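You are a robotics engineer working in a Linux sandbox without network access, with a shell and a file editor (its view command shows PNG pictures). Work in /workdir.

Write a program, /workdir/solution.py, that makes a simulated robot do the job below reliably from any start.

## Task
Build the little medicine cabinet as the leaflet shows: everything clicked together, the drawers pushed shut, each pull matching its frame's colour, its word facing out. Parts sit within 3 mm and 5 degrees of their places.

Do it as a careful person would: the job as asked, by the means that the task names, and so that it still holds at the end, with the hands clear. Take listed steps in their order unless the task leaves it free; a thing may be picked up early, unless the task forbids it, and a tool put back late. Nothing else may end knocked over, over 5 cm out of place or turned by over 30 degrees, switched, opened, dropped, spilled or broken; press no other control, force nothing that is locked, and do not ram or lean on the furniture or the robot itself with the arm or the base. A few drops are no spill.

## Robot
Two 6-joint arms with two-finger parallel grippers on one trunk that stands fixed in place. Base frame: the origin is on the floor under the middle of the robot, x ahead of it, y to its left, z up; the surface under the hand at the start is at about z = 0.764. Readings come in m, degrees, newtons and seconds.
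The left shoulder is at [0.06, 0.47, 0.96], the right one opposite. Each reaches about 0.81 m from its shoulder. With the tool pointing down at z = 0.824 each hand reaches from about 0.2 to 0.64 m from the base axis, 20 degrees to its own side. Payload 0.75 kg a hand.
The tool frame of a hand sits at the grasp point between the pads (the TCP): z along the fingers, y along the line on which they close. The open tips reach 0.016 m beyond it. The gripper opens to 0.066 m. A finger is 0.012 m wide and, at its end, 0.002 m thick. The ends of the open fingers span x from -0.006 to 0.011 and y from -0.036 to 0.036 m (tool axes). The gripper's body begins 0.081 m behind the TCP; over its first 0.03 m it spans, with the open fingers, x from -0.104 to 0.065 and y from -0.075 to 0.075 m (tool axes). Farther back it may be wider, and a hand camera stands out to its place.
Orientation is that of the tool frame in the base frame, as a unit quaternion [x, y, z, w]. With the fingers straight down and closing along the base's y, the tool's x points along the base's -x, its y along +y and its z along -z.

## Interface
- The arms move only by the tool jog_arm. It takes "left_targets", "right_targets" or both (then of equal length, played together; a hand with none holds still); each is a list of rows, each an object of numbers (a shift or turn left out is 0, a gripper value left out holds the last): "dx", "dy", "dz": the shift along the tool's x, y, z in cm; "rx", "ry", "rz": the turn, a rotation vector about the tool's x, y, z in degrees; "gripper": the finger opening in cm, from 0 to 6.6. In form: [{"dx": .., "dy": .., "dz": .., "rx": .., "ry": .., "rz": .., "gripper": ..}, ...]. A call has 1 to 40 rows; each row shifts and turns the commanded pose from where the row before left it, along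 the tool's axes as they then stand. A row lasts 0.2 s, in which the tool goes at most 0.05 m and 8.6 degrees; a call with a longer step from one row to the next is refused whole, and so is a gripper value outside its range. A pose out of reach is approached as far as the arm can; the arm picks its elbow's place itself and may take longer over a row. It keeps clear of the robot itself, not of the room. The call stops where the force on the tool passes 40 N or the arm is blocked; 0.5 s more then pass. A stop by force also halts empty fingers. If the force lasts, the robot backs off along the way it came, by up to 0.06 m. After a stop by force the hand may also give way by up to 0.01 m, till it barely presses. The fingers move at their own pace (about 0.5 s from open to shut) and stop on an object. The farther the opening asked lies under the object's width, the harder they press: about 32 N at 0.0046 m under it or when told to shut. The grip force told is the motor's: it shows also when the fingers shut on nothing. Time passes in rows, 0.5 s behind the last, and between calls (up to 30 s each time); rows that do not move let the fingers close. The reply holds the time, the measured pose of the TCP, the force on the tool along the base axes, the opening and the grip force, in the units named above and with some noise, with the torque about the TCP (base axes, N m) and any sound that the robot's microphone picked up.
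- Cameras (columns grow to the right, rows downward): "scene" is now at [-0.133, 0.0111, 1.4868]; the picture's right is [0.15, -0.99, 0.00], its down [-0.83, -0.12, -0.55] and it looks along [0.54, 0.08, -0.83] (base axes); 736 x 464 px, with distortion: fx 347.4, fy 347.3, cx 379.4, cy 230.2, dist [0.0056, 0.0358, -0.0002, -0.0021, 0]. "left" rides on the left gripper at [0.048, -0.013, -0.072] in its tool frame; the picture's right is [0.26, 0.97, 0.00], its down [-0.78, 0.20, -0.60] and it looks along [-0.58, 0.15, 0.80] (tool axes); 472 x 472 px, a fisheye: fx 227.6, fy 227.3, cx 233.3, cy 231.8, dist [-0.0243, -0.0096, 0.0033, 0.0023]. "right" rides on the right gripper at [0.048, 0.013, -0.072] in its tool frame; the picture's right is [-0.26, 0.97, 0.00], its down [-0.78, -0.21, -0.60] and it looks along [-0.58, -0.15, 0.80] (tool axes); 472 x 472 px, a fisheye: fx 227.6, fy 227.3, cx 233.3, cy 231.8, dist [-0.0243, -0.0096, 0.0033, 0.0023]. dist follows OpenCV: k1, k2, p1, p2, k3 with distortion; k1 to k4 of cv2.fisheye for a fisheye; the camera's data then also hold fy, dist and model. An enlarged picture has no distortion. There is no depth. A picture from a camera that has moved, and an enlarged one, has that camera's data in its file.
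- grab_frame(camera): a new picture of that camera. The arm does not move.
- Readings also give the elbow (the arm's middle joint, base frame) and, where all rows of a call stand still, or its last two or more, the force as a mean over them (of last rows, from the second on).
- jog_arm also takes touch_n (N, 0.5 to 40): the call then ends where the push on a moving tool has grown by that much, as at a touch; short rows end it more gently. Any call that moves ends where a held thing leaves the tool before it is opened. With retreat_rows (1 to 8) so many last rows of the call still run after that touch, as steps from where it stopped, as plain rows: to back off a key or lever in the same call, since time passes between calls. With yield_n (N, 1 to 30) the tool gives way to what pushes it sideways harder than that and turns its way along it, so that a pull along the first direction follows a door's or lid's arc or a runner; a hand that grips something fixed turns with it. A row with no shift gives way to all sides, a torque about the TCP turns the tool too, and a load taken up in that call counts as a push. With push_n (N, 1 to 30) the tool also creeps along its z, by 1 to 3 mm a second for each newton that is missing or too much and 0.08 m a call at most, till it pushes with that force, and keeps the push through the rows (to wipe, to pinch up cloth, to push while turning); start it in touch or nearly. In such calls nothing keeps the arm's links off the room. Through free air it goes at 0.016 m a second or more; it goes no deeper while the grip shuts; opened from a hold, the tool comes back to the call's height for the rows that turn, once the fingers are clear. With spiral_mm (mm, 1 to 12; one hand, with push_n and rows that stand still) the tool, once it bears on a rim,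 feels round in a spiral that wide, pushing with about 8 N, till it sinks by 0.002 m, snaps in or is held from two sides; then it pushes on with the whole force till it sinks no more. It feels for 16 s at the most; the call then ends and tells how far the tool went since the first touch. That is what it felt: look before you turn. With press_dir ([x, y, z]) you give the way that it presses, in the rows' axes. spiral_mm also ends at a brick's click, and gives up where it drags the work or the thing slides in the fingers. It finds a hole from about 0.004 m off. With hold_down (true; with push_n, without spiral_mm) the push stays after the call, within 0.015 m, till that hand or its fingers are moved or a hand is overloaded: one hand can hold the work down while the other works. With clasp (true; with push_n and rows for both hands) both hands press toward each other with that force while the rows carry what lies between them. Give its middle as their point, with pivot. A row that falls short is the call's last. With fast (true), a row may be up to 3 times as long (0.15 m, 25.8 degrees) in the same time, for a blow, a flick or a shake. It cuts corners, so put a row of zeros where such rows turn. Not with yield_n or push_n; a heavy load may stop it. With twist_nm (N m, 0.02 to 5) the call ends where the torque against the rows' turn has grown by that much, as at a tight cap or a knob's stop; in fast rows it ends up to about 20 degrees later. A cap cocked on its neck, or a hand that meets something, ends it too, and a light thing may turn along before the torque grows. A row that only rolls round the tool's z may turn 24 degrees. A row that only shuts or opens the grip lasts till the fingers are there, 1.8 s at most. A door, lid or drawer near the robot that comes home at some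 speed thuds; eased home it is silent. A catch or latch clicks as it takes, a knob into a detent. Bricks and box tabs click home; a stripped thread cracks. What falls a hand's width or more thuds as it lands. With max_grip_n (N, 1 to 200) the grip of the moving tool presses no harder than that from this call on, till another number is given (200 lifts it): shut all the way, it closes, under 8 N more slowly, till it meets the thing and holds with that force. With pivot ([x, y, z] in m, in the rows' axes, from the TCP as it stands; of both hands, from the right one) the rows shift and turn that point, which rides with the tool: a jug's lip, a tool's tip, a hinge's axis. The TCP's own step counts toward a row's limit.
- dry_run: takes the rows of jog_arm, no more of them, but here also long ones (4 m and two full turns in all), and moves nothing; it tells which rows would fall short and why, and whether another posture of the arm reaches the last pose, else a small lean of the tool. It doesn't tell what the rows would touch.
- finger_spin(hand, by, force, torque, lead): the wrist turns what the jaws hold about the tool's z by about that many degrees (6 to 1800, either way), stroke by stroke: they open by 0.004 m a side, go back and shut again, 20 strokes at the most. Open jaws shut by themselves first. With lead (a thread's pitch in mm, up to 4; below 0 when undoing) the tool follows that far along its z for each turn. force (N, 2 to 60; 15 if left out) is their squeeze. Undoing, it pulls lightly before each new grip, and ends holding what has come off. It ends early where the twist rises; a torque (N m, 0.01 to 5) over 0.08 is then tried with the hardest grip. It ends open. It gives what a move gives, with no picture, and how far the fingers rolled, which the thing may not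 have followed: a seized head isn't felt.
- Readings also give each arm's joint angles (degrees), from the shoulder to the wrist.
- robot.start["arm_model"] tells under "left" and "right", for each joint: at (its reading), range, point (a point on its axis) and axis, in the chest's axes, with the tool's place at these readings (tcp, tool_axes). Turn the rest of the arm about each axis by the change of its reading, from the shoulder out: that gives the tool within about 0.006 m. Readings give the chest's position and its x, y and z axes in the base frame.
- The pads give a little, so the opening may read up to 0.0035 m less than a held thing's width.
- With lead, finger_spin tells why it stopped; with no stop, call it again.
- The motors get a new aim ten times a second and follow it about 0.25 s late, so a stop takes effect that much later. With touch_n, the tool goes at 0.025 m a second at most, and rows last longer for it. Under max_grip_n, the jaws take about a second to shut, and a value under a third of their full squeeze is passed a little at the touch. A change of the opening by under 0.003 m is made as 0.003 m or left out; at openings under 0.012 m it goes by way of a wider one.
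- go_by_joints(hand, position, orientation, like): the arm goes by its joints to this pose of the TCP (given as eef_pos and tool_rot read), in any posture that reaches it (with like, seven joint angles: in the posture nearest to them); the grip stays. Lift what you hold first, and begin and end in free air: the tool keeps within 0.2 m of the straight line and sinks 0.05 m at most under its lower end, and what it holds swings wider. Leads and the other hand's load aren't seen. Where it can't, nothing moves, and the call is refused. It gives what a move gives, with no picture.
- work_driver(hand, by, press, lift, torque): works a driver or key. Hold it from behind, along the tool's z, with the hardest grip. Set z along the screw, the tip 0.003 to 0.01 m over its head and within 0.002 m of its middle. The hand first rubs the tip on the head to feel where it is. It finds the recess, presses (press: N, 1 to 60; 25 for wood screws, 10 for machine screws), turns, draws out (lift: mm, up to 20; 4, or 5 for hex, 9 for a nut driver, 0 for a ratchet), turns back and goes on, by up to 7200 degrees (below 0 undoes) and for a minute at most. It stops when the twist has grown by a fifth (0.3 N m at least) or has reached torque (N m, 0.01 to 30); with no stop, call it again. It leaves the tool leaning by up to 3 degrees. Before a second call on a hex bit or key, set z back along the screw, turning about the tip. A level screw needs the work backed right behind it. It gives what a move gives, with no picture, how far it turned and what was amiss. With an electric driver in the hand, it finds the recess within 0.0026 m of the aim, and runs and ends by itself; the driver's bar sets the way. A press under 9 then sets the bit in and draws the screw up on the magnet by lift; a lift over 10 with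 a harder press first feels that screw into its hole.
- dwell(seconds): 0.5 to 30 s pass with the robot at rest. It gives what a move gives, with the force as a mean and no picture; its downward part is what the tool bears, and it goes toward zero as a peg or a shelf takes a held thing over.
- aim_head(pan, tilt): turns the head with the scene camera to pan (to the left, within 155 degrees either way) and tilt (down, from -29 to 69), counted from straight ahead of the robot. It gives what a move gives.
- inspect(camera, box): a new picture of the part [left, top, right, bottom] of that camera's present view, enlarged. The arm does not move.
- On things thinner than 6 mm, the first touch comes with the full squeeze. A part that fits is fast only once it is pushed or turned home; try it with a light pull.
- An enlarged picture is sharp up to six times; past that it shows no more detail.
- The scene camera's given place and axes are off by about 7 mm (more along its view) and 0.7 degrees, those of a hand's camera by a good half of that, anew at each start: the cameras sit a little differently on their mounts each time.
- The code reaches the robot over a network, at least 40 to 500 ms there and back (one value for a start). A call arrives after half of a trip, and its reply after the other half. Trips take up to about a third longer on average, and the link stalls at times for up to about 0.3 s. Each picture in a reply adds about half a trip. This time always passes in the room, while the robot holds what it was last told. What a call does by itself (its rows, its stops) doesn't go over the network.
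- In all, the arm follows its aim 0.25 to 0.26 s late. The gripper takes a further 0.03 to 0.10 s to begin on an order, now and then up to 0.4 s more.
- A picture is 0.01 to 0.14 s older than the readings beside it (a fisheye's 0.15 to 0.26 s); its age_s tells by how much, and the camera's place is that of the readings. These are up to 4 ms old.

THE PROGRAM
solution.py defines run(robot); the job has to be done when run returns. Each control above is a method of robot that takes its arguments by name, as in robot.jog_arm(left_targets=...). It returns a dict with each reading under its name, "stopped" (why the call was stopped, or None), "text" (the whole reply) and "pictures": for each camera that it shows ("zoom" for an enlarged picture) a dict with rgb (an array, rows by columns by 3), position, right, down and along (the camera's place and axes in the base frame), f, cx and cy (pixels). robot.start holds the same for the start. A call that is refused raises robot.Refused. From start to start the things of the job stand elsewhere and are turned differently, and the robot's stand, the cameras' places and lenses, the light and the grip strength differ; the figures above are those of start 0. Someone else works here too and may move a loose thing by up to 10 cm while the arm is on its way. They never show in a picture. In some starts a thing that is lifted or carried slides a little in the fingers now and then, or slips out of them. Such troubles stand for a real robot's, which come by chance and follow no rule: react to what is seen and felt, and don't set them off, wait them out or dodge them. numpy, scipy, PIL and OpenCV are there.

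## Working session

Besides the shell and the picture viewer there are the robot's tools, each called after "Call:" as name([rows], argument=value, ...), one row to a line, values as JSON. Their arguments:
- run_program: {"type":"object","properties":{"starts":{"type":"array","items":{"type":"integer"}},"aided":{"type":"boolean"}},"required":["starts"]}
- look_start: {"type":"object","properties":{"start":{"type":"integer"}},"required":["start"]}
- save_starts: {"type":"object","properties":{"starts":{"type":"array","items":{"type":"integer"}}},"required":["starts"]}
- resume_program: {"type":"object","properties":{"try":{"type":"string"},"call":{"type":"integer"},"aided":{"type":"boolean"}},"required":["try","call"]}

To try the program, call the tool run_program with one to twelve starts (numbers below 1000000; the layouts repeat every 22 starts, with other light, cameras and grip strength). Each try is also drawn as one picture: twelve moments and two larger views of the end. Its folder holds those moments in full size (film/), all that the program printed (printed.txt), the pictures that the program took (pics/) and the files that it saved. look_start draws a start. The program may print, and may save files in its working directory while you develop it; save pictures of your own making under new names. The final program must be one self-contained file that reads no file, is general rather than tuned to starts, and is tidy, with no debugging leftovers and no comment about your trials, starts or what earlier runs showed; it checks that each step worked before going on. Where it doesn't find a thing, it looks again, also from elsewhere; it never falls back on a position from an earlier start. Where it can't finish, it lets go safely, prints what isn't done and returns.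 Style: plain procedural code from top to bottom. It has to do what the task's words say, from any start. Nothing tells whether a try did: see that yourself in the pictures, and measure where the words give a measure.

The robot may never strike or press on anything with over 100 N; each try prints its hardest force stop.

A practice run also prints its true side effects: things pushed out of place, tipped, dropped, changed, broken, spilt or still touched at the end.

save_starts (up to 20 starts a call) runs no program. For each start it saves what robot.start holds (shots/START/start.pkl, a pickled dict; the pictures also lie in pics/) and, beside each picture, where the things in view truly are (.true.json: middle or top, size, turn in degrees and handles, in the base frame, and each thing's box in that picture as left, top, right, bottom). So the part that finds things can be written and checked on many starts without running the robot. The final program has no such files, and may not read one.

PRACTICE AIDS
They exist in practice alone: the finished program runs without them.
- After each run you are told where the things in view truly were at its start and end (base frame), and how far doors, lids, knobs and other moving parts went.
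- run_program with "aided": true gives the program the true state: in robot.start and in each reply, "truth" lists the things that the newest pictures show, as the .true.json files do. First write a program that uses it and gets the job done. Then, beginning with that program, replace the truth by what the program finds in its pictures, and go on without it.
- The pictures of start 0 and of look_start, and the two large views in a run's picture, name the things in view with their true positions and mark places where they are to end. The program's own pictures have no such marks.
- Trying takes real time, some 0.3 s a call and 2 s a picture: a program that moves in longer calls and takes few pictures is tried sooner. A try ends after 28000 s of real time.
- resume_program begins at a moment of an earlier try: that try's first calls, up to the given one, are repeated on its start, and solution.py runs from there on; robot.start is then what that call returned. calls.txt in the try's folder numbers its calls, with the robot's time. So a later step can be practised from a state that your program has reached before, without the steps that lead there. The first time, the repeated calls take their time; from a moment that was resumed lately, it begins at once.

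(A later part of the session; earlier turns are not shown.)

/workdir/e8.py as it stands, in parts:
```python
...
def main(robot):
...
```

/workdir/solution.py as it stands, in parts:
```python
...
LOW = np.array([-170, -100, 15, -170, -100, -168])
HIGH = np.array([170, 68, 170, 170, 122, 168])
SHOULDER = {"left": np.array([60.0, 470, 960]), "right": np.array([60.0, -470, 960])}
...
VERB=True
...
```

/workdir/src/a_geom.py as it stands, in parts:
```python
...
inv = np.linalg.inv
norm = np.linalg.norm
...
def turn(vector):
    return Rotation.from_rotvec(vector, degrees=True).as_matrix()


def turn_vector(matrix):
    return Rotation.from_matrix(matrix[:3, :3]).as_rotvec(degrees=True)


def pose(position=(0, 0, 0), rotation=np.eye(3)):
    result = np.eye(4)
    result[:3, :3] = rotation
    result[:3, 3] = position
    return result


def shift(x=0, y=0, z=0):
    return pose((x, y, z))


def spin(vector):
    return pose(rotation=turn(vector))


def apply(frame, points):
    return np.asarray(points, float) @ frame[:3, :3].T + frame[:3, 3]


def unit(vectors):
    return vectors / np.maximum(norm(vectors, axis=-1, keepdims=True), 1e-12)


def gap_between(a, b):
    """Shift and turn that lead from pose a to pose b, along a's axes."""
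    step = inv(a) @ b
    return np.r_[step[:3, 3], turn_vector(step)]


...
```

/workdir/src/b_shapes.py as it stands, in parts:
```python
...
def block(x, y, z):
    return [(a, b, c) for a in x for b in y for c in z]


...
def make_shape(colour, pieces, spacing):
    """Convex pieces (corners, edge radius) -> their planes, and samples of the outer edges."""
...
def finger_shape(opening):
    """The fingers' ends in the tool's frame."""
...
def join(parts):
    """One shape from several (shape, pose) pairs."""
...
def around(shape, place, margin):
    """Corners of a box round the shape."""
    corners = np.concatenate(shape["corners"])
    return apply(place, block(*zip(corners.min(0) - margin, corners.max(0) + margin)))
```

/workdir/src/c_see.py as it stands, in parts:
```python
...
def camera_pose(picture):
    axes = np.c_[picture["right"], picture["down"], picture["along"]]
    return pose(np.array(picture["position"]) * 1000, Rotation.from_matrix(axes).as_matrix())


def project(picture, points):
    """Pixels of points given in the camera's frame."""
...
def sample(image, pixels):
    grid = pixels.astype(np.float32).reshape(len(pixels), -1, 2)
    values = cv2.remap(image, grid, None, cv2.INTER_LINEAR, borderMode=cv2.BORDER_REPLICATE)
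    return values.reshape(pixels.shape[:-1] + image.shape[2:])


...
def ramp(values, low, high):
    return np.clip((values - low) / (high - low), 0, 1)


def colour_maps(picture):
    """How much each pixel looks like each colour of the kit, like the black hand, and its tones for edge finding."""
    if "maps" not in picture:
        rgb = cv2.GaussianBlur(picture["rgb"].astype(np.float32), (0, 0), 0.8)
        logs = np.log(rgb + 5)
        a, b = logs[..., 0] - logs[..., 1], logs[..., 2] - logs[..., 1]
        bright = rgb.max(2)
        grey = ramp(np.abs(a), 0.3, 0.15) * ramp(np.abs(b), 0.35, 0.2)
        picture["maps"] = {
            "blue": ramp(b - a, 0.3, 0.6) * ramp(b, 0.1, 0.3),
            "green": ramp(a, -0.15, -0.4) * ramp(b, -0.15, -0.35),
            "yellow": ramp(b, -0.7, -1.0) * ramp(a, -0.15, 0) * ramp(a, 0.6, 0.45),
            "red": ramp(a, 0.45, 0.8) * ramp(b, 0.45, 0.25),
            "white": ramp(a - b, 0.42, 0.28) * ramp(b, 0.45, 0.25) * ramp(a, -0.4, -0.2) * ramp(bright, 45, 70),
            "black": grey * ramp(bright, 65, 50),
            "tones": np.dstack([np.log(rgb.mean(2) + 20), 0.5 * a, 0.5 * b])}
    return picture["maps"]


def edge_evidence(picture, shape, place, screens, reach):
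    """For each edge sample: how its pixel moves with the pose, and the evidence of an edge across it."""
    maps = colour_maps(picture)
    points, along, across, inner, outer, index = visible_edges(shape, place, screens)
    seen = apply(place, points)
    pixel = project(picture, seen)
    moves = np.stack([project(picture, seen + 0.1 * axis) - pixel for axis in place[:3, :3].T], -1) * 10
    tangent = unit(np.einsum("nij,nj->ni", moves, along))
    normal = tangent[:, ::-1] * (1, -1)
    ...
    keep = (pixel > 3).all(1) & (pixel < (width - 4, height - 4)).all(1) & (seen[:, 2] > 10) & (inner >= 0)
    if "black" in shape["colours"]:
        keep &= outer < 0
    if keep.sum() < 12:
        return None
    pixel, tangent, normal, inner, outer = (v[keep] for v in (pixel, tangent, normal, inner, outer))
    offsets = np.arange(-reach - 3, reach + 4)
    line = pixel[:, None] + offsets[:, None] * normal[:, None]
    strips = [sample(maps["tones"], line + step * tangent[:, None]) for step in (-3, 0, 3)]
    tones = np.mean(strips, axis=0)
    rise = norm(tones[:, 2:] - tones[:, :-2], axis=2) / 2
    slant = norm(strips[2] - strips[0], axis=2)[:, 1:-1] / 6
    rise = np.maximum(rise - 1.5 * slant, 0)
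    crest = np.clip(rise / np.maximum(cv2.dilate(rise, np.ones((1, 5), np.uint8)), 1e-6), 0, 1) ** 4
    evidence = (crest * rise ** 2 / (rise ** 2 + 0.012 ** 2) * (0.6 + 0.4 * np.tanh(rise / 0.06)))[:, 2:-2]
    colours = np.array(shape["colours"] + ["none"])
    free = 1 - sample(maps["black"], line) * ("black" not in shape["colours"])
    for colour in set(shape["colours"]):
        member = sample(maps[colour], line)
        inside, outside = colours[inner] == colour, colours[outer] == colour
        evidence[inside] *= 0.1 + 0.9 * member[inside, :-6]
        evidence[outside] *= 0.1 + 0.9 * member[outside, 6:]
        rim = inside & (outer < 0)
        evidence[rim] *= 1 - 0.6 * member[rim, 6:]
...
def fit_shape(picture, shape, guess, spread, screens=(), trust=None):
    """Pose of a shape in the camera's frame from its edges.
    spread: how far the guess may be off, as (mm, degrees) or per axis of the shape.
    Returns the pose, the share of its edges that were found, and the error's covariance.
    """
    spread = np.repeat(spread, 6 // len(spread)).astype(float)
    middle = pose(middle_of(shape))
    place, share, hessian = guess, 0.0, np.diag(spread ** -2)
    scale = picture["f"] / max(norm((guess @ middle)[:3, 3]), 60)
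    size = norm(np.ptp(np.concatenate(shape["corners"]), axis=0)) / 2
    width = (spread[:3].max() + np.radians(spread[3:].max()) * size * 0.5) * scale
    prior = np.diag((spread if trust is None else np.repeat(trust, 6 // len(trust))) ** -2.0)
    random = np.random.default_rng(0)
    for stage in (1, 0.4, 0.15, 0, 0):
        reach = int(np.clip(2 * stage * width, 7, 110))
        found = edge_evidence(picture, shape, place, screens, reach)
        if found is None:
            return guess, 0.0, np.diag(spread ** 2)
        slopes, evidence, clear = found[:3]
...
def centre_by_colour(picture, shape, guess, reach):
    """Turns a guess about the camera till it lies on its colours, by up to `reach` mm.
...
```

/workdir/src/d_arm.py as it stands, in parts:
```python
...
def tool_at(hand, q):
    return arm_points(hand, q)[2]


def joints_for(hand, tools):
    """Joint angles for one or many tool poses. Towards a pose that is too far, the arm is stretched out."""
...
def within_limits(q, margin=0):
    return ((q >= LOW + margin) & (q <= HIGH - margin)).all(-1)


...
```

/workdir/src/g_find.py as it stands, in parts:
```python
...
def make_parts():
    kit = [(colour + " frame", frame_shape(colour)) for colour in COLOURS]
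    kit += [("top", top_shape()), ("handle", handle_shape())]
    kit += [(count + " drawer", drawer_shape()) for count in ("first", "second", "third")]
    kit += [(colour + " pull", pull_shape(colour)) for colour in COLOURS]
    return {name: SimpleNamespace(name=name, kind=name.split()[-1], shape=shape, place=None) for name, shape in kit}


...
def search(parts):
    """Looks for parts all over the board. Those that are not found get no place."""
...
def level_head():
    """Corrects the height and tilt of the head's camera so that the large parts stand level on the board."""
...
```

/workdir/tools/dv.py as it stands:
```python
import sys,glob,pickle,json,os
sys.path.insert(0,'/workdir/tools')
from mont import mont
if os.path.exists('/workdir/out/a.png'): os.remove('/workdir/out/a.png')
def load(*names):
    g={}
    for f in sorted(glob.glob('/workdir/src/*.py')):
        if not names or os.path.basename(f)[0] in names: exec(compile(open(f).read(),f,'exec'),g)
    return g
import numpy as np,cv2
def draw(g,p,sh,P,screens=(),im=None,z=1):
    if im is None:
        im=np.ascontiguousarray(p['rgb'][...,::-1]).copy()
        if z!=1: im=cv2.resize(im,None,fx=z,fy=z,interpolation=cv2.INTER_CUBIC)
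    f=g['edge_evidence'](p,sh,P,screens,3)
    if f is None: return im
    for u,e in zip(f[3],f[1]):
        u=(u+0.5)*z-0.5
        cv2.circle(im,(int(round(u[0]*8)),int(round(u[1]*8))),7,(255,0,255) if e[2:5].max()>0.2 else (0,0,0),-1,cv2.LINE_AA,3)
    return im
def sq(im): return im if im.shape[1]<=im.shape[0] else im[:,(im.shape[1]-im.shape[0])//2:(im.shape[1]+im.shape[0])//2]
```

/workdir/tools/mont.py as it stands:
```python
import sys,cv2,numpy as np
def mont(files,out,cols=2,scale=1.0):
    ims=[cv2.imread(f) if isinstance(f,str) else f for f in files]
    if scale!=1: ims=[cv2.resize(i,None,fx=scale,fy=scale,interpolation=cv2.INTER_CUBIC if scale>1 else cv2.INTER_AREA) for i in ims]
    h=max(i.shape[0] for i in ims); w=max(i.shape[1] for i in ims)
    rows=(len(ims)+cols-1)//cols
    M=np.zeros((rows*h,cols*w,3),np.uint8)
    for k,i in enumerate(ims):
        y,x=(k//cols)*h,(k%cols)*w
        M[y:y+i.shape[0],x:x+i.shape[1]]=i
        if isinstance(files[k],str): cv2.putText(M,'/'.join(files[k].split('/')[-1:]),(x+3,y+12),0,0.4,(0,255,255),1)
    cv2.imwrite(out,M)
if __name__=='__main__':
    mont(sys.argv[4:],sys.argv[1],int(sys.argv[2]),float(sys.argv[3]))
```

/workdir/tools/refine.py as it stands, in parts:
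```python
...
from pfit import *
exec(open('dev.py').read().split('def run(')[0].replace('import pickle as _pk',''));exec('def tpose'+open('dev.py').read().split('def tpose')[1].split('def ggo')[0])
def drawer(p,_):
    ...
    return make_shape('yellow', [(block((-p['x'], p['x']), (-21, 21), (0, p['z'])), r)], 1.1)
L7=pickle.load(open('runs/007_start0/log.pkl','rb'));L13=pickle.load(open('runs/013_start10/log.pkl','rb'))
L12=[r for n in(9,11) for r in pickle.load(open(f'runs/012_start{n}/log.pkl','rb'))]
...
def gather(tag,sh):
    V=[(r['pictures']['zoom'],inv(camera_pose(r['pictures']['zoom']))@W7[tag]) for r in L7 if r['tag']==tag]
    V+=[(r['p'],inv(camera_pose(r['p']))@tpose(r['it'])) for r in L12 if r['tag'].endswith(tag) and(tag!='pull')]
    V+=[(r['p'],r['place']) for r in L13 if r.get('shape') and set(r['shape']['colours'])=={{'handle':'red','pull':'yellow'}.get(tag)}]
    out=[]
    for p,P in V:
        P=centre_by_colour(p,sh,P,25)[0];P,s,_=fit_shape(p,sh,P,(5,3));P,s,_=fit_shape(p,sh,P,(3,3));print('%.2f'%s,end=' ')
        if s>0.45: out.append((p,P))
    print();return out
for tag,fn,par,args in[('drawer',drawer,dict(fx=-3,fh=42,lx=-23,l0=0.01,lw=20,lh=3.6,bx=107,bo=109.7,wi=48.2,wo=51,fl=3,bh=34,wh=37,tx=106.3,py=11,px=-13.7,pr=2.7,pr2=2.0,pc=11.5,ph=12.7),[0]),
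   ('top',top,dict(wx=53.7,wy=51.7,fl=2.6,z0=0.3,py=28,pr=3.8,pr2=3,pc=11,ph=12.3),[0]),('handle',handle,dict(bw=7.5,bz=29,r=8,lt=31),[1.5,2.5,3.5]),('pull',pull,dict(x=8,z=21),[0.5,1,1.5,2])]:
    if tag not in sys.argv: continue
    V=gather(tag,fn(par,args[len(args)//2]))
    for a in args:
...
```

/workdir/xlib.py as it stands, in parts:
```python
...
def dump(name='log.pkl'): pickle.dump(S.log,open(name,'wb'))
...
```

```bash
cd /workdir && python3 - <<'E'
s=open('/workdir/src/c_see.py').read()
s=s.replace('''            "black": grey''','''            "wood": ramp(a - b, 0.25, 0.35) * ramp(b, -0.9, -0.7) * ramp(a, -0.05, 0.03) * ramp(a, 0.5, 0.4),
            "black": grey''')
s=s.replace("""    width = (spread[:3].max()""","""    width = (spread[:3].max()""")
open('/workdir/src/c_see.py','w').write(s)
E
cat > src/e_move.py <<'E'

# ---------------------------------------------------------------- moving

class Stuck(Exception):
    """A step of the job cannot be done."""


state = SimpleNamespace()
STIFFNESS = np.radians([43, 265, 227, 10.4, 37, 10.4])
SAG = np.array([0, 0.4, 0, 0.5, 0, -0.1])
PLAY = np.array([0.25, 0.85, 0.65, 0.3, 0.35, 0.35])


def take_readings(reply):
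    state.reply = reply
    for hand in SHOULDER:
        if hand + "_eef_pos" in reply:
            axes = Rotation.from_quat(reply[hand + "_tool_rot"]).as_matrix()
            state.read[hand] = pose(np.array(reply[hand + "_eef_pos"]) * 1000, axes)
            state.joints[hand] = joints_for(hand, state.read[hand])
            state.gap[hand] = reply[hand + "_finger_gap"] * 1000
            state.force[hand] = np.array(reply[hand + "_wrist_force"])
    return reply


def begin(robot):
    state.robot, state.read, state.joints, state.gap, state.force = robot, {}, {}, {}, {}
    take_readings(robot.start)
    state.aim = dict(state.joints)
    state.lens = {name: dict(picture) for name, picture in robot.start["pictures"].items()}
    state.told_mount = {hand: inv(state.read[hand]) @ camera_pose(state.lens[hand]) for hand in SHOULDER}
    state.mount = dict(state.told_mount)
    state.errors = {hand: np.zeros(9) for hand in SHOULDER}
    state.sightings = {hand: [] for hand in SHOULDER}
    state.held = {hand: None for hand in SHOULDER}
    state.unsure_aim = set()
    state.parts, state.board, state.built = make_parts(), None, []


def true_tool(hand, q, errors=None):
    """Where the tool truly is when the joints read q."""
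    errors = state.errors[hand] if errors is None else errors
    return pose(errors[6:]) @ tool_at(hand, q + errors[:6])


def tool(hand):
    return true_tool(hand, state.joints[hand])


def joints_to(hand, targets):
    """The readings at which the tool truly has these poses."""
    errors = state.errors[hand]
    return joints_for(hand, pose(-errors[6:]) @ targets) - errors[:6]


def joint_path(hand, start, goal, step=35, angle=7):
    length = norm((tool_at(hand, goal) - tool_at(hand, start))[:3, 3])
    count = int(np.ceil(max(length / step, np.abs(goal - start).max() / angle, 1)))
    return [start + s * (goal - start) for s in np.arange(1, count + 1) / count]


def straight_path(hand, start, goal, step=35, angle=7):
    """Joint angles along a straight line of the tool, where the arm can follow one."""
    swung = joint_path(hand, start, goal, step, angle)
    places = np.linspace(tool_at(hand, start)[:3, 3], tool_at(hand, goal)[:3, 3], len(swung) + 1)[1:]
    path = joints_for(hand, np.array([pose(place, tool_at(hand, q)[:3, :3]) for place, q in zip(places, swung)]))
    return list(path) if within_limits(path, -3).all() and np.abs(path - swung).max() < 40 else swung


def follow(hand, path, opening=None, **options):
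    """Moves the aim through a list of joint angles."""
    rows, aims = [], [state.aim[hand]]
    for q in path:
        size = gap_between(tool_at(hand, aims[-1]), tool_at(hand, q))
        for part in np.linspace(aims[-1], q, int(max(norm(size[:3]) / 42, norm(size[3:]) / 7.5)) + 2)[1:]:
            step = gap_between(tool_at(hand, aims[-1]), tool_at(hand, part)) * (0.1, 0.1, 0.1, 1, 1, 1)
            rows.append(dict(zip(("dx", "dy", "dz", "rx", "ry", "rz"), map(float, step))))
            aims.append(part)
    if opening is not None:
        rows[0]["gripper"] = opening / 10
    for first in range(0, len(rows), 40):
        reply = take_readings(state.robot.jog_arm(**{hand + "_targets": rows[first:first + 40]}, **options))
        state.aim[hand] = aims[min(first + 40, len(rows))]
        note("move", hand, rows[first:first + 40], aims[first:first + 41])
        state.snapped = state.snapped or any(sound in reply["text"] for sound in ("snap", "click"))
        if reply["stopped"]:
            state.aim[hand] = state.joints[hand]
            state.unsure_aim.add(hand)
            raise Stuck(f"the {hand} arm was stopped: {reply['stopped']}")


def set_grip(hand, opening, **options):
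    follow(hand, [state.aim[hand]], opening, **options)


def glide(hand, way, step=12, opening=None):
    """Shifts the aim along a straight line, as far as the arm reaches."""
    goal = np.clip(joints_to(hand, pose(way) @ true_tool(hand, state.aim[hand])), LOW, HIGH)
    follow(hand, straight_path(hand, state.aim[hand], goal, step) + [goal], opening)


def arrive(hand, target, back, step=4):
    """Brings the tool to a pose from the way `back`, allowing for the joints' friction.

    Every joint first takes up its play in the direction in which it is to move.
    """
    goal = joints_to(hand, target)
    run = joints_to(hand, pose(back) @ target) - goal
    side = np.where(run < 0, -1, 1)
    aim = goal - SAG - side * PLAY
    path = straight_path(hand, state.aim[hand], aim + run + side * (2 * PLAY + 0.3), 15)
    path += joint_path(hand, path[-1], aim + run, angle=0.8) + straight_path(hand, aim + run, aim, step)
    follow(hand, path + [aim])

E
sed -i 's/    state.unsure_aim = set()/    state.unsure_aim, state.snapped = set(), False/' src/e_move.py
cat > src/f_look.py <<'E'

# ---------------------------------------------------------------- looking

def photograph(camera, points=None):
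    """A picture, enlarged round these points (in the camera's frame) where that helps."""
    if points is not None:
        lens = state.lens[camera]
        size = np.array(lens["rgb"].shape[1::-1])
        pixels = np.clip(project(lens, points), 0, size - 1)
        half = max((np.ptp(pixels, axis=0) / size).max() / 2, 0.075) * size
        if half[0] < 0.37 * size[0] or camera == "scene":
            half = np.minimum(half, size / 2)
            centre = np.clip((pixels.min(0) + pixels.max(0)) / 2, half, size - half)
            box = [int(v) for v in np.r_[centre - half, centre + half]]
            return take_readings(state.robot.inspect(camera=camera, box=box))["pictures"]["zoom"]
    return take_readings(state.robot.grab_frame(camera=camera))["pictures"][camera]


def eye(camera):
    """True pose of a camera."""
    return state.head if camera == "scene" else tool(camera) @ state.mount[camera]


def look(camera, shape, guess, spread, screens=(), picture=None, trust=None, astray=0):
    """Pose of a shape as a camera sees it, the share of its edges that were found, and the error's covariance.

    astray: how far the shape may be from the guess, if that is more than its edges can be followed.
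    """
    if picture is None:
        picture = photograph(camera, around(shape, inv(eye(camera)) @ guess, 4 + max(spread[0], astray)))
    to_camera = inv(eye(camera))
    screens = [(other, to_camera @ place) for other, place in screens if in_front(to_camera, other, place, shape, guess)]
    starts = [to_camera @ guess]
    if astray:
        starts.append(centre_by_colour(picture, shape, starts[0], 1.5 * astray)[0])
    fits = [fit_shape(picture, shape, start, spread, screens, trust) for start in starts]
    place, share, covariance = max(fits, key=lambda fit: fit[1])
    note("look", camera, picture, shape, place, share, gap_between(starts[0], place), screens)
    return eye(camera) @ place, share, covariance


def in_front(to_camera, screen, screen_place, shape, place):
    """Whether one shape may hide some of another."""
    balls = []
    for corners in (around(screen, to_camera @ screen_place, 0), around(shape, to_camera @ place, 0)):
        centre = corners.mean(0)
        balls.append((centre, np.arcsin(min(1, norm(corners[0] - centre) / norm(centre)))))
    (a, half_a), (b, half_b) = balls
    return np.arccos(np.clip(unit(a) @ unit(b), -1, 1)) < half_a + half_b


def find_mount(hand):
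    """Finds where the camera sits on the hand from the open fingers in its picture."""
    fingers = finger_shape(state.gap[hand])
    guess = inv(state.told_mount[hand])
    picture = photograph(hand, apply(guess, block((-10, 14), (-50, 50), (0, 20))))
    fits = [fit_shape(picture, fingers, guess @ shift(z=z), (5, 0.2)) for z in (0, -6, 6)]
    place, share, _ = max(fits, key=lambda fit: fit[1])
    note("mount", hand, picture, fingers, place, share, gap_between(guess, place))
    if share > 0.8:
        state.mount[hand] = inv(place)
    return share > 0.8


def learn_errors(hand):
    """Fits the joints' zero errors to all poses that the hand's camera was found to have."""
    def misfit(errors):
        gaps = [gap_between(camera @ inv(state.mount[hand]), true_tool(hand, q, errors)) / (2, 2, 2, 0.4, 0.4, 0.4)
                for q, camera in state.sightings[hand]]
        return np.r_[np.ravel(gaps), errors / (1.5, 1.5, 1.5, 2.5, 2.5, 2.5, 8, 8, 3)]

    state.errors[hand] = least_squares(misfit, state.errors[hand], loss="soft_l1", f_scale=2).x

E
cp dev.py dev_old.py; cat > dev.py <<'E'

import pickle as _pk,time as _time
np.set_printoptions(precision=2,suppress=True,linewidth=170)
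LOG=[];MOVES=[];VERB=True
def extra(r=None):
    r=r or state.reply
    return ' | '.join(l for l in r['text'].split('\n') if not l.startswith(('time_s','left_','right_','chest','head pan','left joints allow','right joints allow')))
def tr(name): return [t for t in state.reply.get('truth') or [] if name in t['name']]
def tpose(t):
    c=np.array(t['centre'])*1000;n=t['name'];R=turn([0,0,t['yaw']+90])
    if 'pull' in n:
        return pose(c,R)@(spin([0,-90,0]) if t['tilt']>45 else np.eye(4))@shift(0,0,-10.5)
    off={'frame':(0,0,28 if 'blue' in n else 27.5),'top':(0,0,-5.5),'drawer':(-43.5,0,-21),'handle':(0,0,-21)}[n.split()[-1]]
    return pose(c,R)@pose(off)
class Counter:
    def __init__(s,robot,n=0): s.r=robot;s.n=n;s.start=robot.start;s.Refused=robot.Refused
    def __getattr__(s,k):
        f=getattr(s.r,k)
        def g(**a): s.n+=1;return f(**a)
        return g
SAVES={}
def note(tag,*a):
    if tag=='move':
        h=a[0];r=state.reply
        MOVES.append(dict(h=h,aims=np.array(a[2]),q=state.joints[h].copy(),F=state.force[h].copy(),T=np.array(r[h+'_torque']),gap=state.gap[h],held=state.held[h] is not None,n=state.robot.n,t=r.get('time_s'),x=extra()))
        if extra().strip(): print('  ! call %d'%state.robot.n,extra()[:200])
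    elif tag in('look','mount'):
        cam,p,shape,place,share,gap=a[:6]
        if VERB: print('  ~%s %s #%d %.2f'%(cam,'/'.join(sorted(set(shape['colours']))),len(LOG),share),np.round(gap,1))
        if not hasattr(note,'last') or note.last[0] is not p: note.last=(p,{k:v for k,v in p.items() if k!='maps'})
        LOG.append(dict(tag=tag,cam=cam,p=note.last[1],shape=shape,place=place,share=share,screens=a[6] if len(a)>6 else (),truth=state.reply.get('truth'),t=state.reply.get('time_s'),eye=eye(cam)))
    elif tag=='save':
        print('== %s call %d t=%.0f'%(a[0],state.robot.n,state.reply.get('time_s',0)))
        d={k:v for k,v in vars(state).items() if k not in('robot','reply','lens')};d['lens']={c:{k:(v if k!='rgb' else v.shape) for k,v in p.items() if k!='maps'} for c,p in state.lens.items()}
        SAVES[state.robot.n]=_pk.dumps((a[0],d))
    elif tag=='truth':
        for t in state.reply.get('truth') or []:
            if any(k in t['name'] for k in a): print('     true',t['name'],t.get('centre'),t.get('yaw'),t.get('tilt'))
    else: print('  .',tag,*[np.round(v,2) if isinstance(v,(np.ndarray,float)) else v for v in a])
def restore(robot,blob,n):
    import base64,zlib
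    name,d=_pk.loads(zlib.decompress(base64.b64decode(blob)));vars(state).update(d);state.robot=Counter(robot,n);take_readings(robot.start)
    for p in state.lens.values(): p['rgb']=np.zeros(p['rgb'],np.uint8)
def dend():
    _pk.dump(LOG,open('log.pkl','wb'));_pk.dump(MOVES,open('moves.pkl','wb'));_pk.dump(SAVES,open('saves.pkl','wb'));print(' '*1500)
def run(robot):
    import traceback;msg=''
    try: main(robot)
    except Exception: msg=traceback.format_exc();print(msg)
    dend();print(msg[-300:] or getattr(state,'summary',''))
E
cat > tools/survey_test.py <<'E'
import sys,time;sys.path.insert(0,'tools')
from dv import *
g=load();exec(open('dev.py').read(),g);globals().update({k:v for k,v in g.items() if not k.startswith('__')})
for n in (9,11):
    L=pickle.load(open(f'runs/012_start{n}/log.pkl','rb'))
    state.reply={};state.lens={'scene':L[0]['p']};state.head=camera_pose(L[0]['p']);state.head_doubt=(8,1);state.parts=make_parts()
    def ph(c,pts):
        if np.ptp(pts,axis=0).max()>400: return L[1]['p']
        return min((r['p'] for r in L[2:]),key=lambda p:norm(project(p,pts.mean(0))-(368,230))/p['f'])
    g['photograph']=ph;g['VERB']=n==9
    t=time.time();search(list(state.parts.values()));level_head();print(time.time()-t,state.board[:,:2].round().tolist())
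    T=[t for t in L[0]['truth'] if t['name'].split()[-1] in('frame','top','drawer','handle','pull')]
    for p in state.parts.values():
        if p.place is None: print(p.name,None);continue
        t=min(T,key=lambda t:norm((tpose(t)-p.place)[:3,3]));print(p.name,t['name'],(p.place-tpose(t))[:3,3],turn_vector(p.place@inv(tpose(t))))
E
python3 tools/survey_test.py 2>&1 | cut -c1-150 | tail -90
```

```text
  ~scene blue #0 0.48 [ 0.4 -3.2  2.8  0.8  0.6  0.8]
  ~scene blue #1 0.75 [ 12.   -0.  -11.9  -0.3   0.2   0.2]
  ~scene blue #2 0.50 [ 4.5  1.   1.3 -0.9 -0.5  0.6]
  ~scene blue #3 0.65 [ -6.7   2.7 -11.7   0.1  -0.4  -9.7]
  ~scene green #4 0.90 [ 11.2   3.9 -14.3  -0.3   0.2   0.1]
  ~scene green #5 0.65 [  3.  -13.5 -16.8  -1.9   2.8  -1.6]
  ~scene green #6 0.67 [  0.5   9.9 -12.    1.5  -1.   -0.6]
  ~scene green #7 0.83 [-11.5  -4.1 -14.6   0.2  -0.3   0.1]
  ~scene yellow #8 0.96 [ 17.9  12.7 -17.7  -0.2   0.1   0.3]
  ~scene yellow #9 0.77 [ 18.6 -25.6 -28.1  -2.6   1.8  -1.5]
  ~scene yellow #10 0.74 [-13.1  22.2 -25.7   2.4  -2.1  -1.8]
  ~scene yellow #11 0.87 [-18.2 -12.8 -17.9   0.2  -0.2   0.1]
  ~scene white #12 0.88 [ 0.6 -3.8 -7.9  0.   0.4  0.6]
  ~scene white #13 0.58 [ -5.1   8.  -16.2   0.7  -1.1   0.3]
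  ~scene white #14 0.47 [11.8  5.3 20.9 -2.  -2.9  1.7]
  ~scene white #15 0.42 [  3.1   1.9 -15.8   0.4   3.4   1.2]
  ~scene white #16 0.37 [-2.   6.  10.9 -0.3  1.   0.4]
  ~scene white #17 0.34 [-5.8 -0.   5.3 -0.5 -1.9  1.2]
  ~scene white #18 0.86 [ 5.5  5.8 -9.8 -0.3  0.2  0. ]
  ~scene white #19 0.46 [ 15.6 -15.4  22.4   0.3  -1.   -0.5]
  ~scene white #20 0.22 [-12.1  13.1  20.   -0.5  -0.6   0.8]
  ~scene white #21 0.46 [ -6.4 -17.2 -13.9   0.1  -0.4  20.2]
  ~scene white #22 0.41 [ 24.7  27.1 -30.9  -0.1   1.2   0.6]
  ~scene white #23 0.38 [  2.4 -12.5  -2.7   1.5  -0.7   0.9]
  ~scene white #24 0.83 [ 5.5  4.2 -9.5 -0.3  0.2  0. ]
  ~scene white #25 0.49 [-6.8 -3.  -8.6  0.4  0.2 -0.1]
  ~scene white #26 0.48 [  2.1 -15.6  21.4   0.4  -2.2  -0.8]
  ~scene white #27 0.35 [-2.3  0.1  2.9 -3.1 -1.4  0.9]
  ~scene white #28 0.40 [ 24.6  15.9 -28.8  -0.1   1.4   0.5]
  ~scene white #29 0.38 [  6.2 -23.4 -16.6  -0.1   1.   -0.2]
  ~scene white #30 0.90 [ 4.   0.2 -7.7 -0.4  0.3  0.2]
  ~scene white #31 0.67 [ -0.6 -27.7 -31.4  -4.2   0.6  -0. ]
  ~scene red #32 0.69 [-11.    1.6   9.4   5.6  -0.3  -2.9]
  ~scene red #33 0.91 [ 13.7  -2.5 -15.3  -0.6   0.2  -0.2]
  ~scene red #34 0.91 [-13.7   2.5 -15.3   0.6  -0.2  -0.2]
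  ~scene red #35 0.50 [4.2 0.5 1.9 0.  0.5 0.5]
  ~scene red #36 0.15 [ 0.4 -2.4  0.7 -4.9  0.2  0.1]
  ~scene blue #37 0.68 [-5.4  1.5 -8.7  2.8 -1.3  8.5]
  ~scene blue #38 0.85 [-14.8   2.6   9.8   9.1   0.5  -1.6]
  ~scene blue #39 0.15 [-1.  -0.7  3.3 -0.7 -6.7 -0.6]
  ~scene blue #40 0.14 [ 3.1  0.4 12.2  1.2 -2.1 -0.9]
  . faces [np.float64(7.6), np.float64(27.0), np.float64(27.5), np.float64(36.7)]
  ~scene green #41 0.49 [ 7.7  2.1 10.1 -0.3 -0.1 -0.3]
  ~scene green #42 0.82 [-15.2  -5.6  10.4  -0.4  -0.8  -0. ]
  ~scene green #43 0.18 [ 7.7 -4.5  5.4 -0.5  2.5  0.3]
  ~scene green #44 0.16 [ 3.6  0.5 -9.4 -0.  -3.2  0. ]
  . faces [np.float64(8.7), np.float64(20.8), np.float64(26.4), np.float64(41.4)]
  ~scene yellow #45 0.53 [ -2.9  -4.6 -11.6  -0.1   1.8  -3.4]
  ~scene yellow #46 0.92 [-12.2  -4.1   3.6   5.9   1.5  -0.5]
  ~scene yellow #47 0.27 [-3.9  2.3 -3.8 -0.   7.   1.1]
  . faces [np.float64(4.9), np.float64(21.8), np.float64(29.1), np.float64(31.8)]
19.34709930419922 [[226.0, 581.0], [230.0, -167.0], [569.0, -165.0], [565.0, 583.0]]
blue frame blue drawer frame [-7.69 -7.97 -2.5 ] [ 0.11 -0.09  0.16]
green frame green drawer frame [-7.98 -7.38 -2.16] [ 0.08 -0.08  0.06]
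yellow frame yellow drawer frame [-6.34 -5.48 -4.54] [ 0.2  -0.12  0.26]
top cabinet top [-10.7   -8.56   2.28] [-0.02  0.02  0.15]
handle carrying handle [ -3.44  -9.22 -15.3 ] [-0.64  0.22 -0.17]
first drawer small drawer [-8.51 -8.88  0.36] [-0.04 -0.11  0.65]
second drawer small drawer [-10.74  -9.88   1.49] [ 0.02 -0.05  0.05]
third drawer small drawer [-9.97 -9.23  0.95] [ 0.08 -0.07  0.04]
blue pull blue drawer pull [ -3.62  -9.85 -14.69] [-1.62 -0.37 -0.85]
green pull green drawer pull [ -3.5   -9.77 -15.24] [0.52 0.63 0.59]
yellow pull yellow drawer pull [ -5.76 -10.26 -11.68] [-1.58  0.18 -0.11]
  . faces [np.float64(8.6), np.float64(28.1), np.float64(28.8), np.float64(39.0)]
  . faces [np.float64(6.1), np.float64(20.5), np.float64(27.4), np.float64(35.4)]
  . faces [np.float64(7.7), np.float64(18.3), np.float64(26.3), np.float64(36.3)]
16.876651763916016 [[249.0, -171.0], [593.0, -174.0], [600.0, 581.0], [256.0, 584.0]]
blue frame blue drawer frame [ 13.32 -12.76  -2.33] [ 0.1  -0.14 -0.67]
green frame green drawer frame [ 15.16 -12.99  -1.96] [ 0.06 -0.1  -0.75]
yellow frame yellow drawer frame [ 18.65 -11.48  -3.83] [ 0.13 -0.15 -0.65]
top cabinet top [  9.06 -13.92   1.62] [ 0.02 -0.03 -0.62]
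handle carrying handle [ 14.64 -15.16  -6.27] [-0.54  0.04 -0.8 ]
first drawer small drawer [  9.66 -11.88   0.59] [ 0.06 -0.13 -0.24]
second drawer small drawer [ 14.06 -12.29   1.06] [ 0.02 -0.03 -0.73]
third drawer small drawer [ 13.29 -12.14   1.23] [ 0.01 -0.02 -0.75]
blue pull blue drawer pull [ 13.08 -13.88  -5.34] [-0.62 -0.68 -0.79]
green pull green drawer pull [ 18.55 -16.07 -11.65] [-0.74 -0.57 -1.41]
yellow pull yellow drawer pull [ 11.08 -12.51  -5.47] [-1.06  0.78 -1.46]
```

```bash
cd /workdir && python3 - <<'E'
s=open('/workdir/src/c_see.py').read()
old=s[s.index('    strips = [sample(maps["tones"]'):s.index('    colours = np.array(shape["colours"] + ["none"])')]
new='''    strips = [sample(maps["smooth"], line + step * tangent[:, None]) for step in (-3, 0, 3)]
    profile = np.mean(strips, axis=0)
    steep = norm(profile[:, 2:] - profile[:, :-2], axis=2)
    crest = (steep / np.maximum(cv2.dilate(steep, np.ones((1, 5), np.uint8)), 1e-6)) ** 4
    rise = norm(tones(profile[:, 2:]) - tones(profile[:, :-2]), axis=2) / 2
    slant = norm(tones(strips[2]) - tones(strips[0]), axis=2)[:, 1:-1] / 6
    rise = cv2.dilate(np.maximum(rise - 1.5 * slant, 0), np.ones((1, 3), np.uint8))
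    evidence = (crest * rise ** 2 / (rise ** 2 + 0.012 ** 2) * (0.6 + 0.4 * np.tanh(rise / 0.06)))[:, 2:-2]
'''
s=s.replace(old,new)
s=s.replace('''            "tones": np.dstack([np.log(rgb.mean(2) + 20), 0.5 * a, 0.5 * b])}''','''            "smooth": rgb}''')
s=s.replace('''"""How much each pixel looks like each colour of the kit, like the black hand, and its tones for edge finding."""''','''"""How much each pixel looks like each colour of the kit, like the board and like the black hand."""''')
s=s.replace('''def edge_evidence(''','''def tones(rgb):
    """Brightness and hue on a scale that does not change with the light."""
    logs = np.log(rgb + 5)
    return np.concatenate([np.log(rgb.mean(-1, keepdims=True) + 20), 0.5 * (logs[..., ::2] - logs[..., 1:2])], -1)


def edge_evidence(''')
open('/workdir/src/c_see.py','w').write(s)
E
sed -i "s/g\['VERB'\]=n==9/g['VERB']=False/" tools/survey_test.py; python3 tools/survey_test.py 2>&1 | cut -c1-150 | grep -v faces
```

```text
16.01952886581421 [[226.0, 581.0], [230.0, -167.0], [569.0, -165.0], [565.0, 583.0]]
blue frame blue drawer frame [-7.88 -8.01 -1.95] [ 0.05 -0.08  0.15]
green frame green drawer frame [-8.66 -7.71 -1.09] [-0.04 -0.08  0.06]
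yellow frame yellow drawer frame [-8.14 -6.71 -2.15] [ 0.33 -0.03  0.33]
top cabinet top [-10.14  -8.54   1.97] [-0.05  0.02  0.14]
handle carrying handle [ -4.78  -9.01 -14.06] [-0.5   0.51  0.05]
first drawer small drawer [-8.31 -8.82  0.21] [ 0.04 -0.14  0.65]
second drawer small drawer [-10.51  -9.63   1.4 ] [ 0.02 -0.07  0.06]
third drawer small drawer [-9.81 -9.12  0.95] [ 0.08 -0.08  0.06]
blue pull blue drawer pull [ -4.26  -9.73 -13.75] [-1.71 -0.19 -0.92]
green pull green drawer pull [ -4.48  -9.42 -13.84] [0.33 0.94 0.34]
yellow pull yellow drawer pull [-7.85 -9.57 -8.53] [-1.48  0.21 -0.31]
15.676851272583008 [[249.0, -171.0], [593.0, -174.0], [600.0, 581.0], [256.0, 584.0]]
blue frame blue drawer frame [ 13.03 -12.79  -1.64] [ 0.08 -0.12 -0.67]
green frame green drawer frame [ 14.52 -13.28  -0.95] [-0.05 -0.1  -0.77]
yellow frame yellow drawer frame [ 16.92 -12.6   -1.63] [ 0.29 -0.04 -0.49]
top cabinet top [  9.46 -13.9    1.57] [ 0.   -0.02 -0.62]
handle carrying handle [ 13.91 -15.02  -5.69] [-0.32  0.32 -0.54]
first drawer small drawer [ 10.14 -11.88   0.23] [ 0.03 -0.19 -0.23]
second drawer small drawer [ 14.26 -12.09   1.04] [ 0.01 -0.03 -0.71]
third drawer small drawer [ 13.46 -12.04   1.27] [ 0.   -0.01 -0.72]
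blue pull blue drawer pull [ 12.99 -13.89  -5.25] [-0.67 -0.56 -0.85]
green pull green drawer pull [ 17.8  -15.77 -10.78] [-0.91 -0.51 -1.33]
yellow pull yellow drawer pull [  9.94 -12.21  -3.68] [-0.83  1.09 -1.3 ]
```

```bash
cd /workdir && python3 - <<'E'
s=open('tools/refine.py').read()
s=s.replace("exec(open('dev.py').read().split('def run(')[0].replace('import pickle as _pk',''));exec('def tpose'+open('dev.py').read().split('def tpose')[1].split('def ggo')[0])","exec('def tpose'+open('dev.py').read().split('def tpose')[1].split('class Counter')[0])")
s=s.replace("L7=pickle","""def frame(p,r):
    pieces = [(block((-58, 58), (s * p['wy'], s * 56), (p['fl'], 0)), r) for s in (-1, 1)]
    pieces += [(block((p['bx'], 58), (-p['wy'], p['wy']), (p['fl'], 0)), r),
               (block((-58, p['fx']), (-p['wy'], p['wy']), (p['fz'], 0)), r),
               (block((-58, 58), (-56, 56), (p['z0'], p['fl'])), r)]
    return make_shape(COL, pieces, 3.1)
L7=pickle""",1)
s=s.replace("W7={","W7={'blue':shift(445,220,829),'green':shift(505,370,828),").replace("r['tag'].endswith(tag) and(tag!='pull')","(r['tag'].endswith(tag) or r['tag']==tag+' drawer frame') and(tag!='pull')")
s=s.replace("for tag,fn,par,args in[","FP=dict(wy=52,fl=-46.5,bx=54,fx=-54,fz=-5,z0=-50)\nfor tag,fn,par,args in[('blue',frame,FP,[0.5,1,1.5]),('green',frame,FP,[0.5,1,1.5]),")
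s=s.replace("    V=gather(","    COL=tag;V=gather(")
open('tools/refine.py','w').write(s)
E
python3 tools/refine.py blue green drawer top handle pull; python3 - <<'E'
import sys;sys.path.insert(0,'/workdir/tools')
from dv import *
L=pickle.load(open('/workdir/runs/007_start0/log.pkl','rb'))
ims=[sq(r['pictures']['zoom']['rgb'][...,::-1]) for r in L if r['tag']=='green'][:2]
L=pickle.load(open('/workdir/runs/012_start9/log.pkl','rb'))
ims+=[sq(r['p']['rgb'][...,::-1]) for r in L if r['tag'] in('yellow drawer frame','blue drawer frame')]
mont(ims,'/workdir/out/a.png',4,1)
E
```

```text
0.90 0.93 0.98 0.86 0.99 0.82 0.74 0.81 
share 0.91 wy=52.27(0.03), fl=-46.63(0.08), bx=54.11(0.05), fx=-54.22(0.04), fz=-5.63(0.10), z0=-49.10(0.11)
share 0.91 wy=52.05(0.03), fl=-46.48(0.08), bx=53.86(0.05), fx=-54.00(0.04), fz=-5.91(0.10), z0=-49.22(0.11)
share 0.91 wy=51.83(0.03), fl=-46.32(0.08), bx=53.61(0.05), fx=-53.79(0.05), fz=-6.18(0.10), z0=-49.35(0.11)
0.92 0.93 0.96 0.87 0.98 0.93 0.86 0.97 
share 0.96 wy=52.29(0.03), fl=-46.80(0.07), bx=54.12(0.05), fx=-54.23(0.04), fz=-5.53(0.09), z0=-49.30(0.10)
share 0.96 wy=52.07(0.03), fl=-46.64(0.07), bx=53.87(0.05), fx=-54.02(0.04), fz=-5.81(0.09), z0=-49.42(0.10)
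share 0.96 wy=51.84(0.03), fl=-46.50(0.07), bx=53.61(0.05), fx=-53.81(0.05), fz=-6.09(0.09), z0=-49.52(0.10)
0.85 0.89 0.92 0.86 0.89 0.77 0.84 0.85 0.85 0.85 0.85 0.86 
share 0.88 fx=-3.31(0.04), fh=42.23(0.13), lx=-22.73(0.07), l0=1.02(0.18), lw=20.00(0.06), lh=3.55(0.11), bx=107.51(0.11), bo=110.40(0.12), wi=48.33(0.05), wo=51.06(0.05), fl=3.09(0.11), bh=33.34(0.15), wh=36.77(0.10), tx=106.59(0.14), py=10.97(0.04), px=-14.02(0.06), pr=2.42(0.03), pr2=2.14(0.04), pc=12.11(0.13), ph=12.22(0.14)
0.92 0.87 0.88 0.95 0.92 0.94 
share 0.93 wx=53.79(0.04), wy=51.71(0.04), fl=2.30(0.08), z0=0.44(0.11), py=27.99(0.05), pr=3.62(0.04), pr2=3.03(0.06), pc=11.38(0.11), ph=12.21(0.11)
0.83 0.85 0.69 0.89 0.92 0.93 0.86 0.76 0.74 0.78 0.79 0.99 
share 0.87 bw=7.41(0.02), bz=29.68(0.05), r=7.84(0.02), lt=31.23(0.10)
share 0.85 bw=7.55(0.02), bz=29.04(0.05), r=7.86(0.02), lt=31.06(0.10)
share 0.86 bw=7.67(0.02), bz=28.36(0.04), r=7.87(0.02), lt=30.69(0.14)
0.93 0.84 0.76 0.71 0.79 0.96 0.82 1.13 0.73 0.85 0.91 
share 0.93 x=7.90(0.03), z=21.11(0.03)
share 0.91 x=8.06(0.03), z=21.23(0.03)
share 0.90 x=8.20(0.03), z=21.40(0.03)
share 0.88 x=8.34(0.03), z=21.54(0.03)
```

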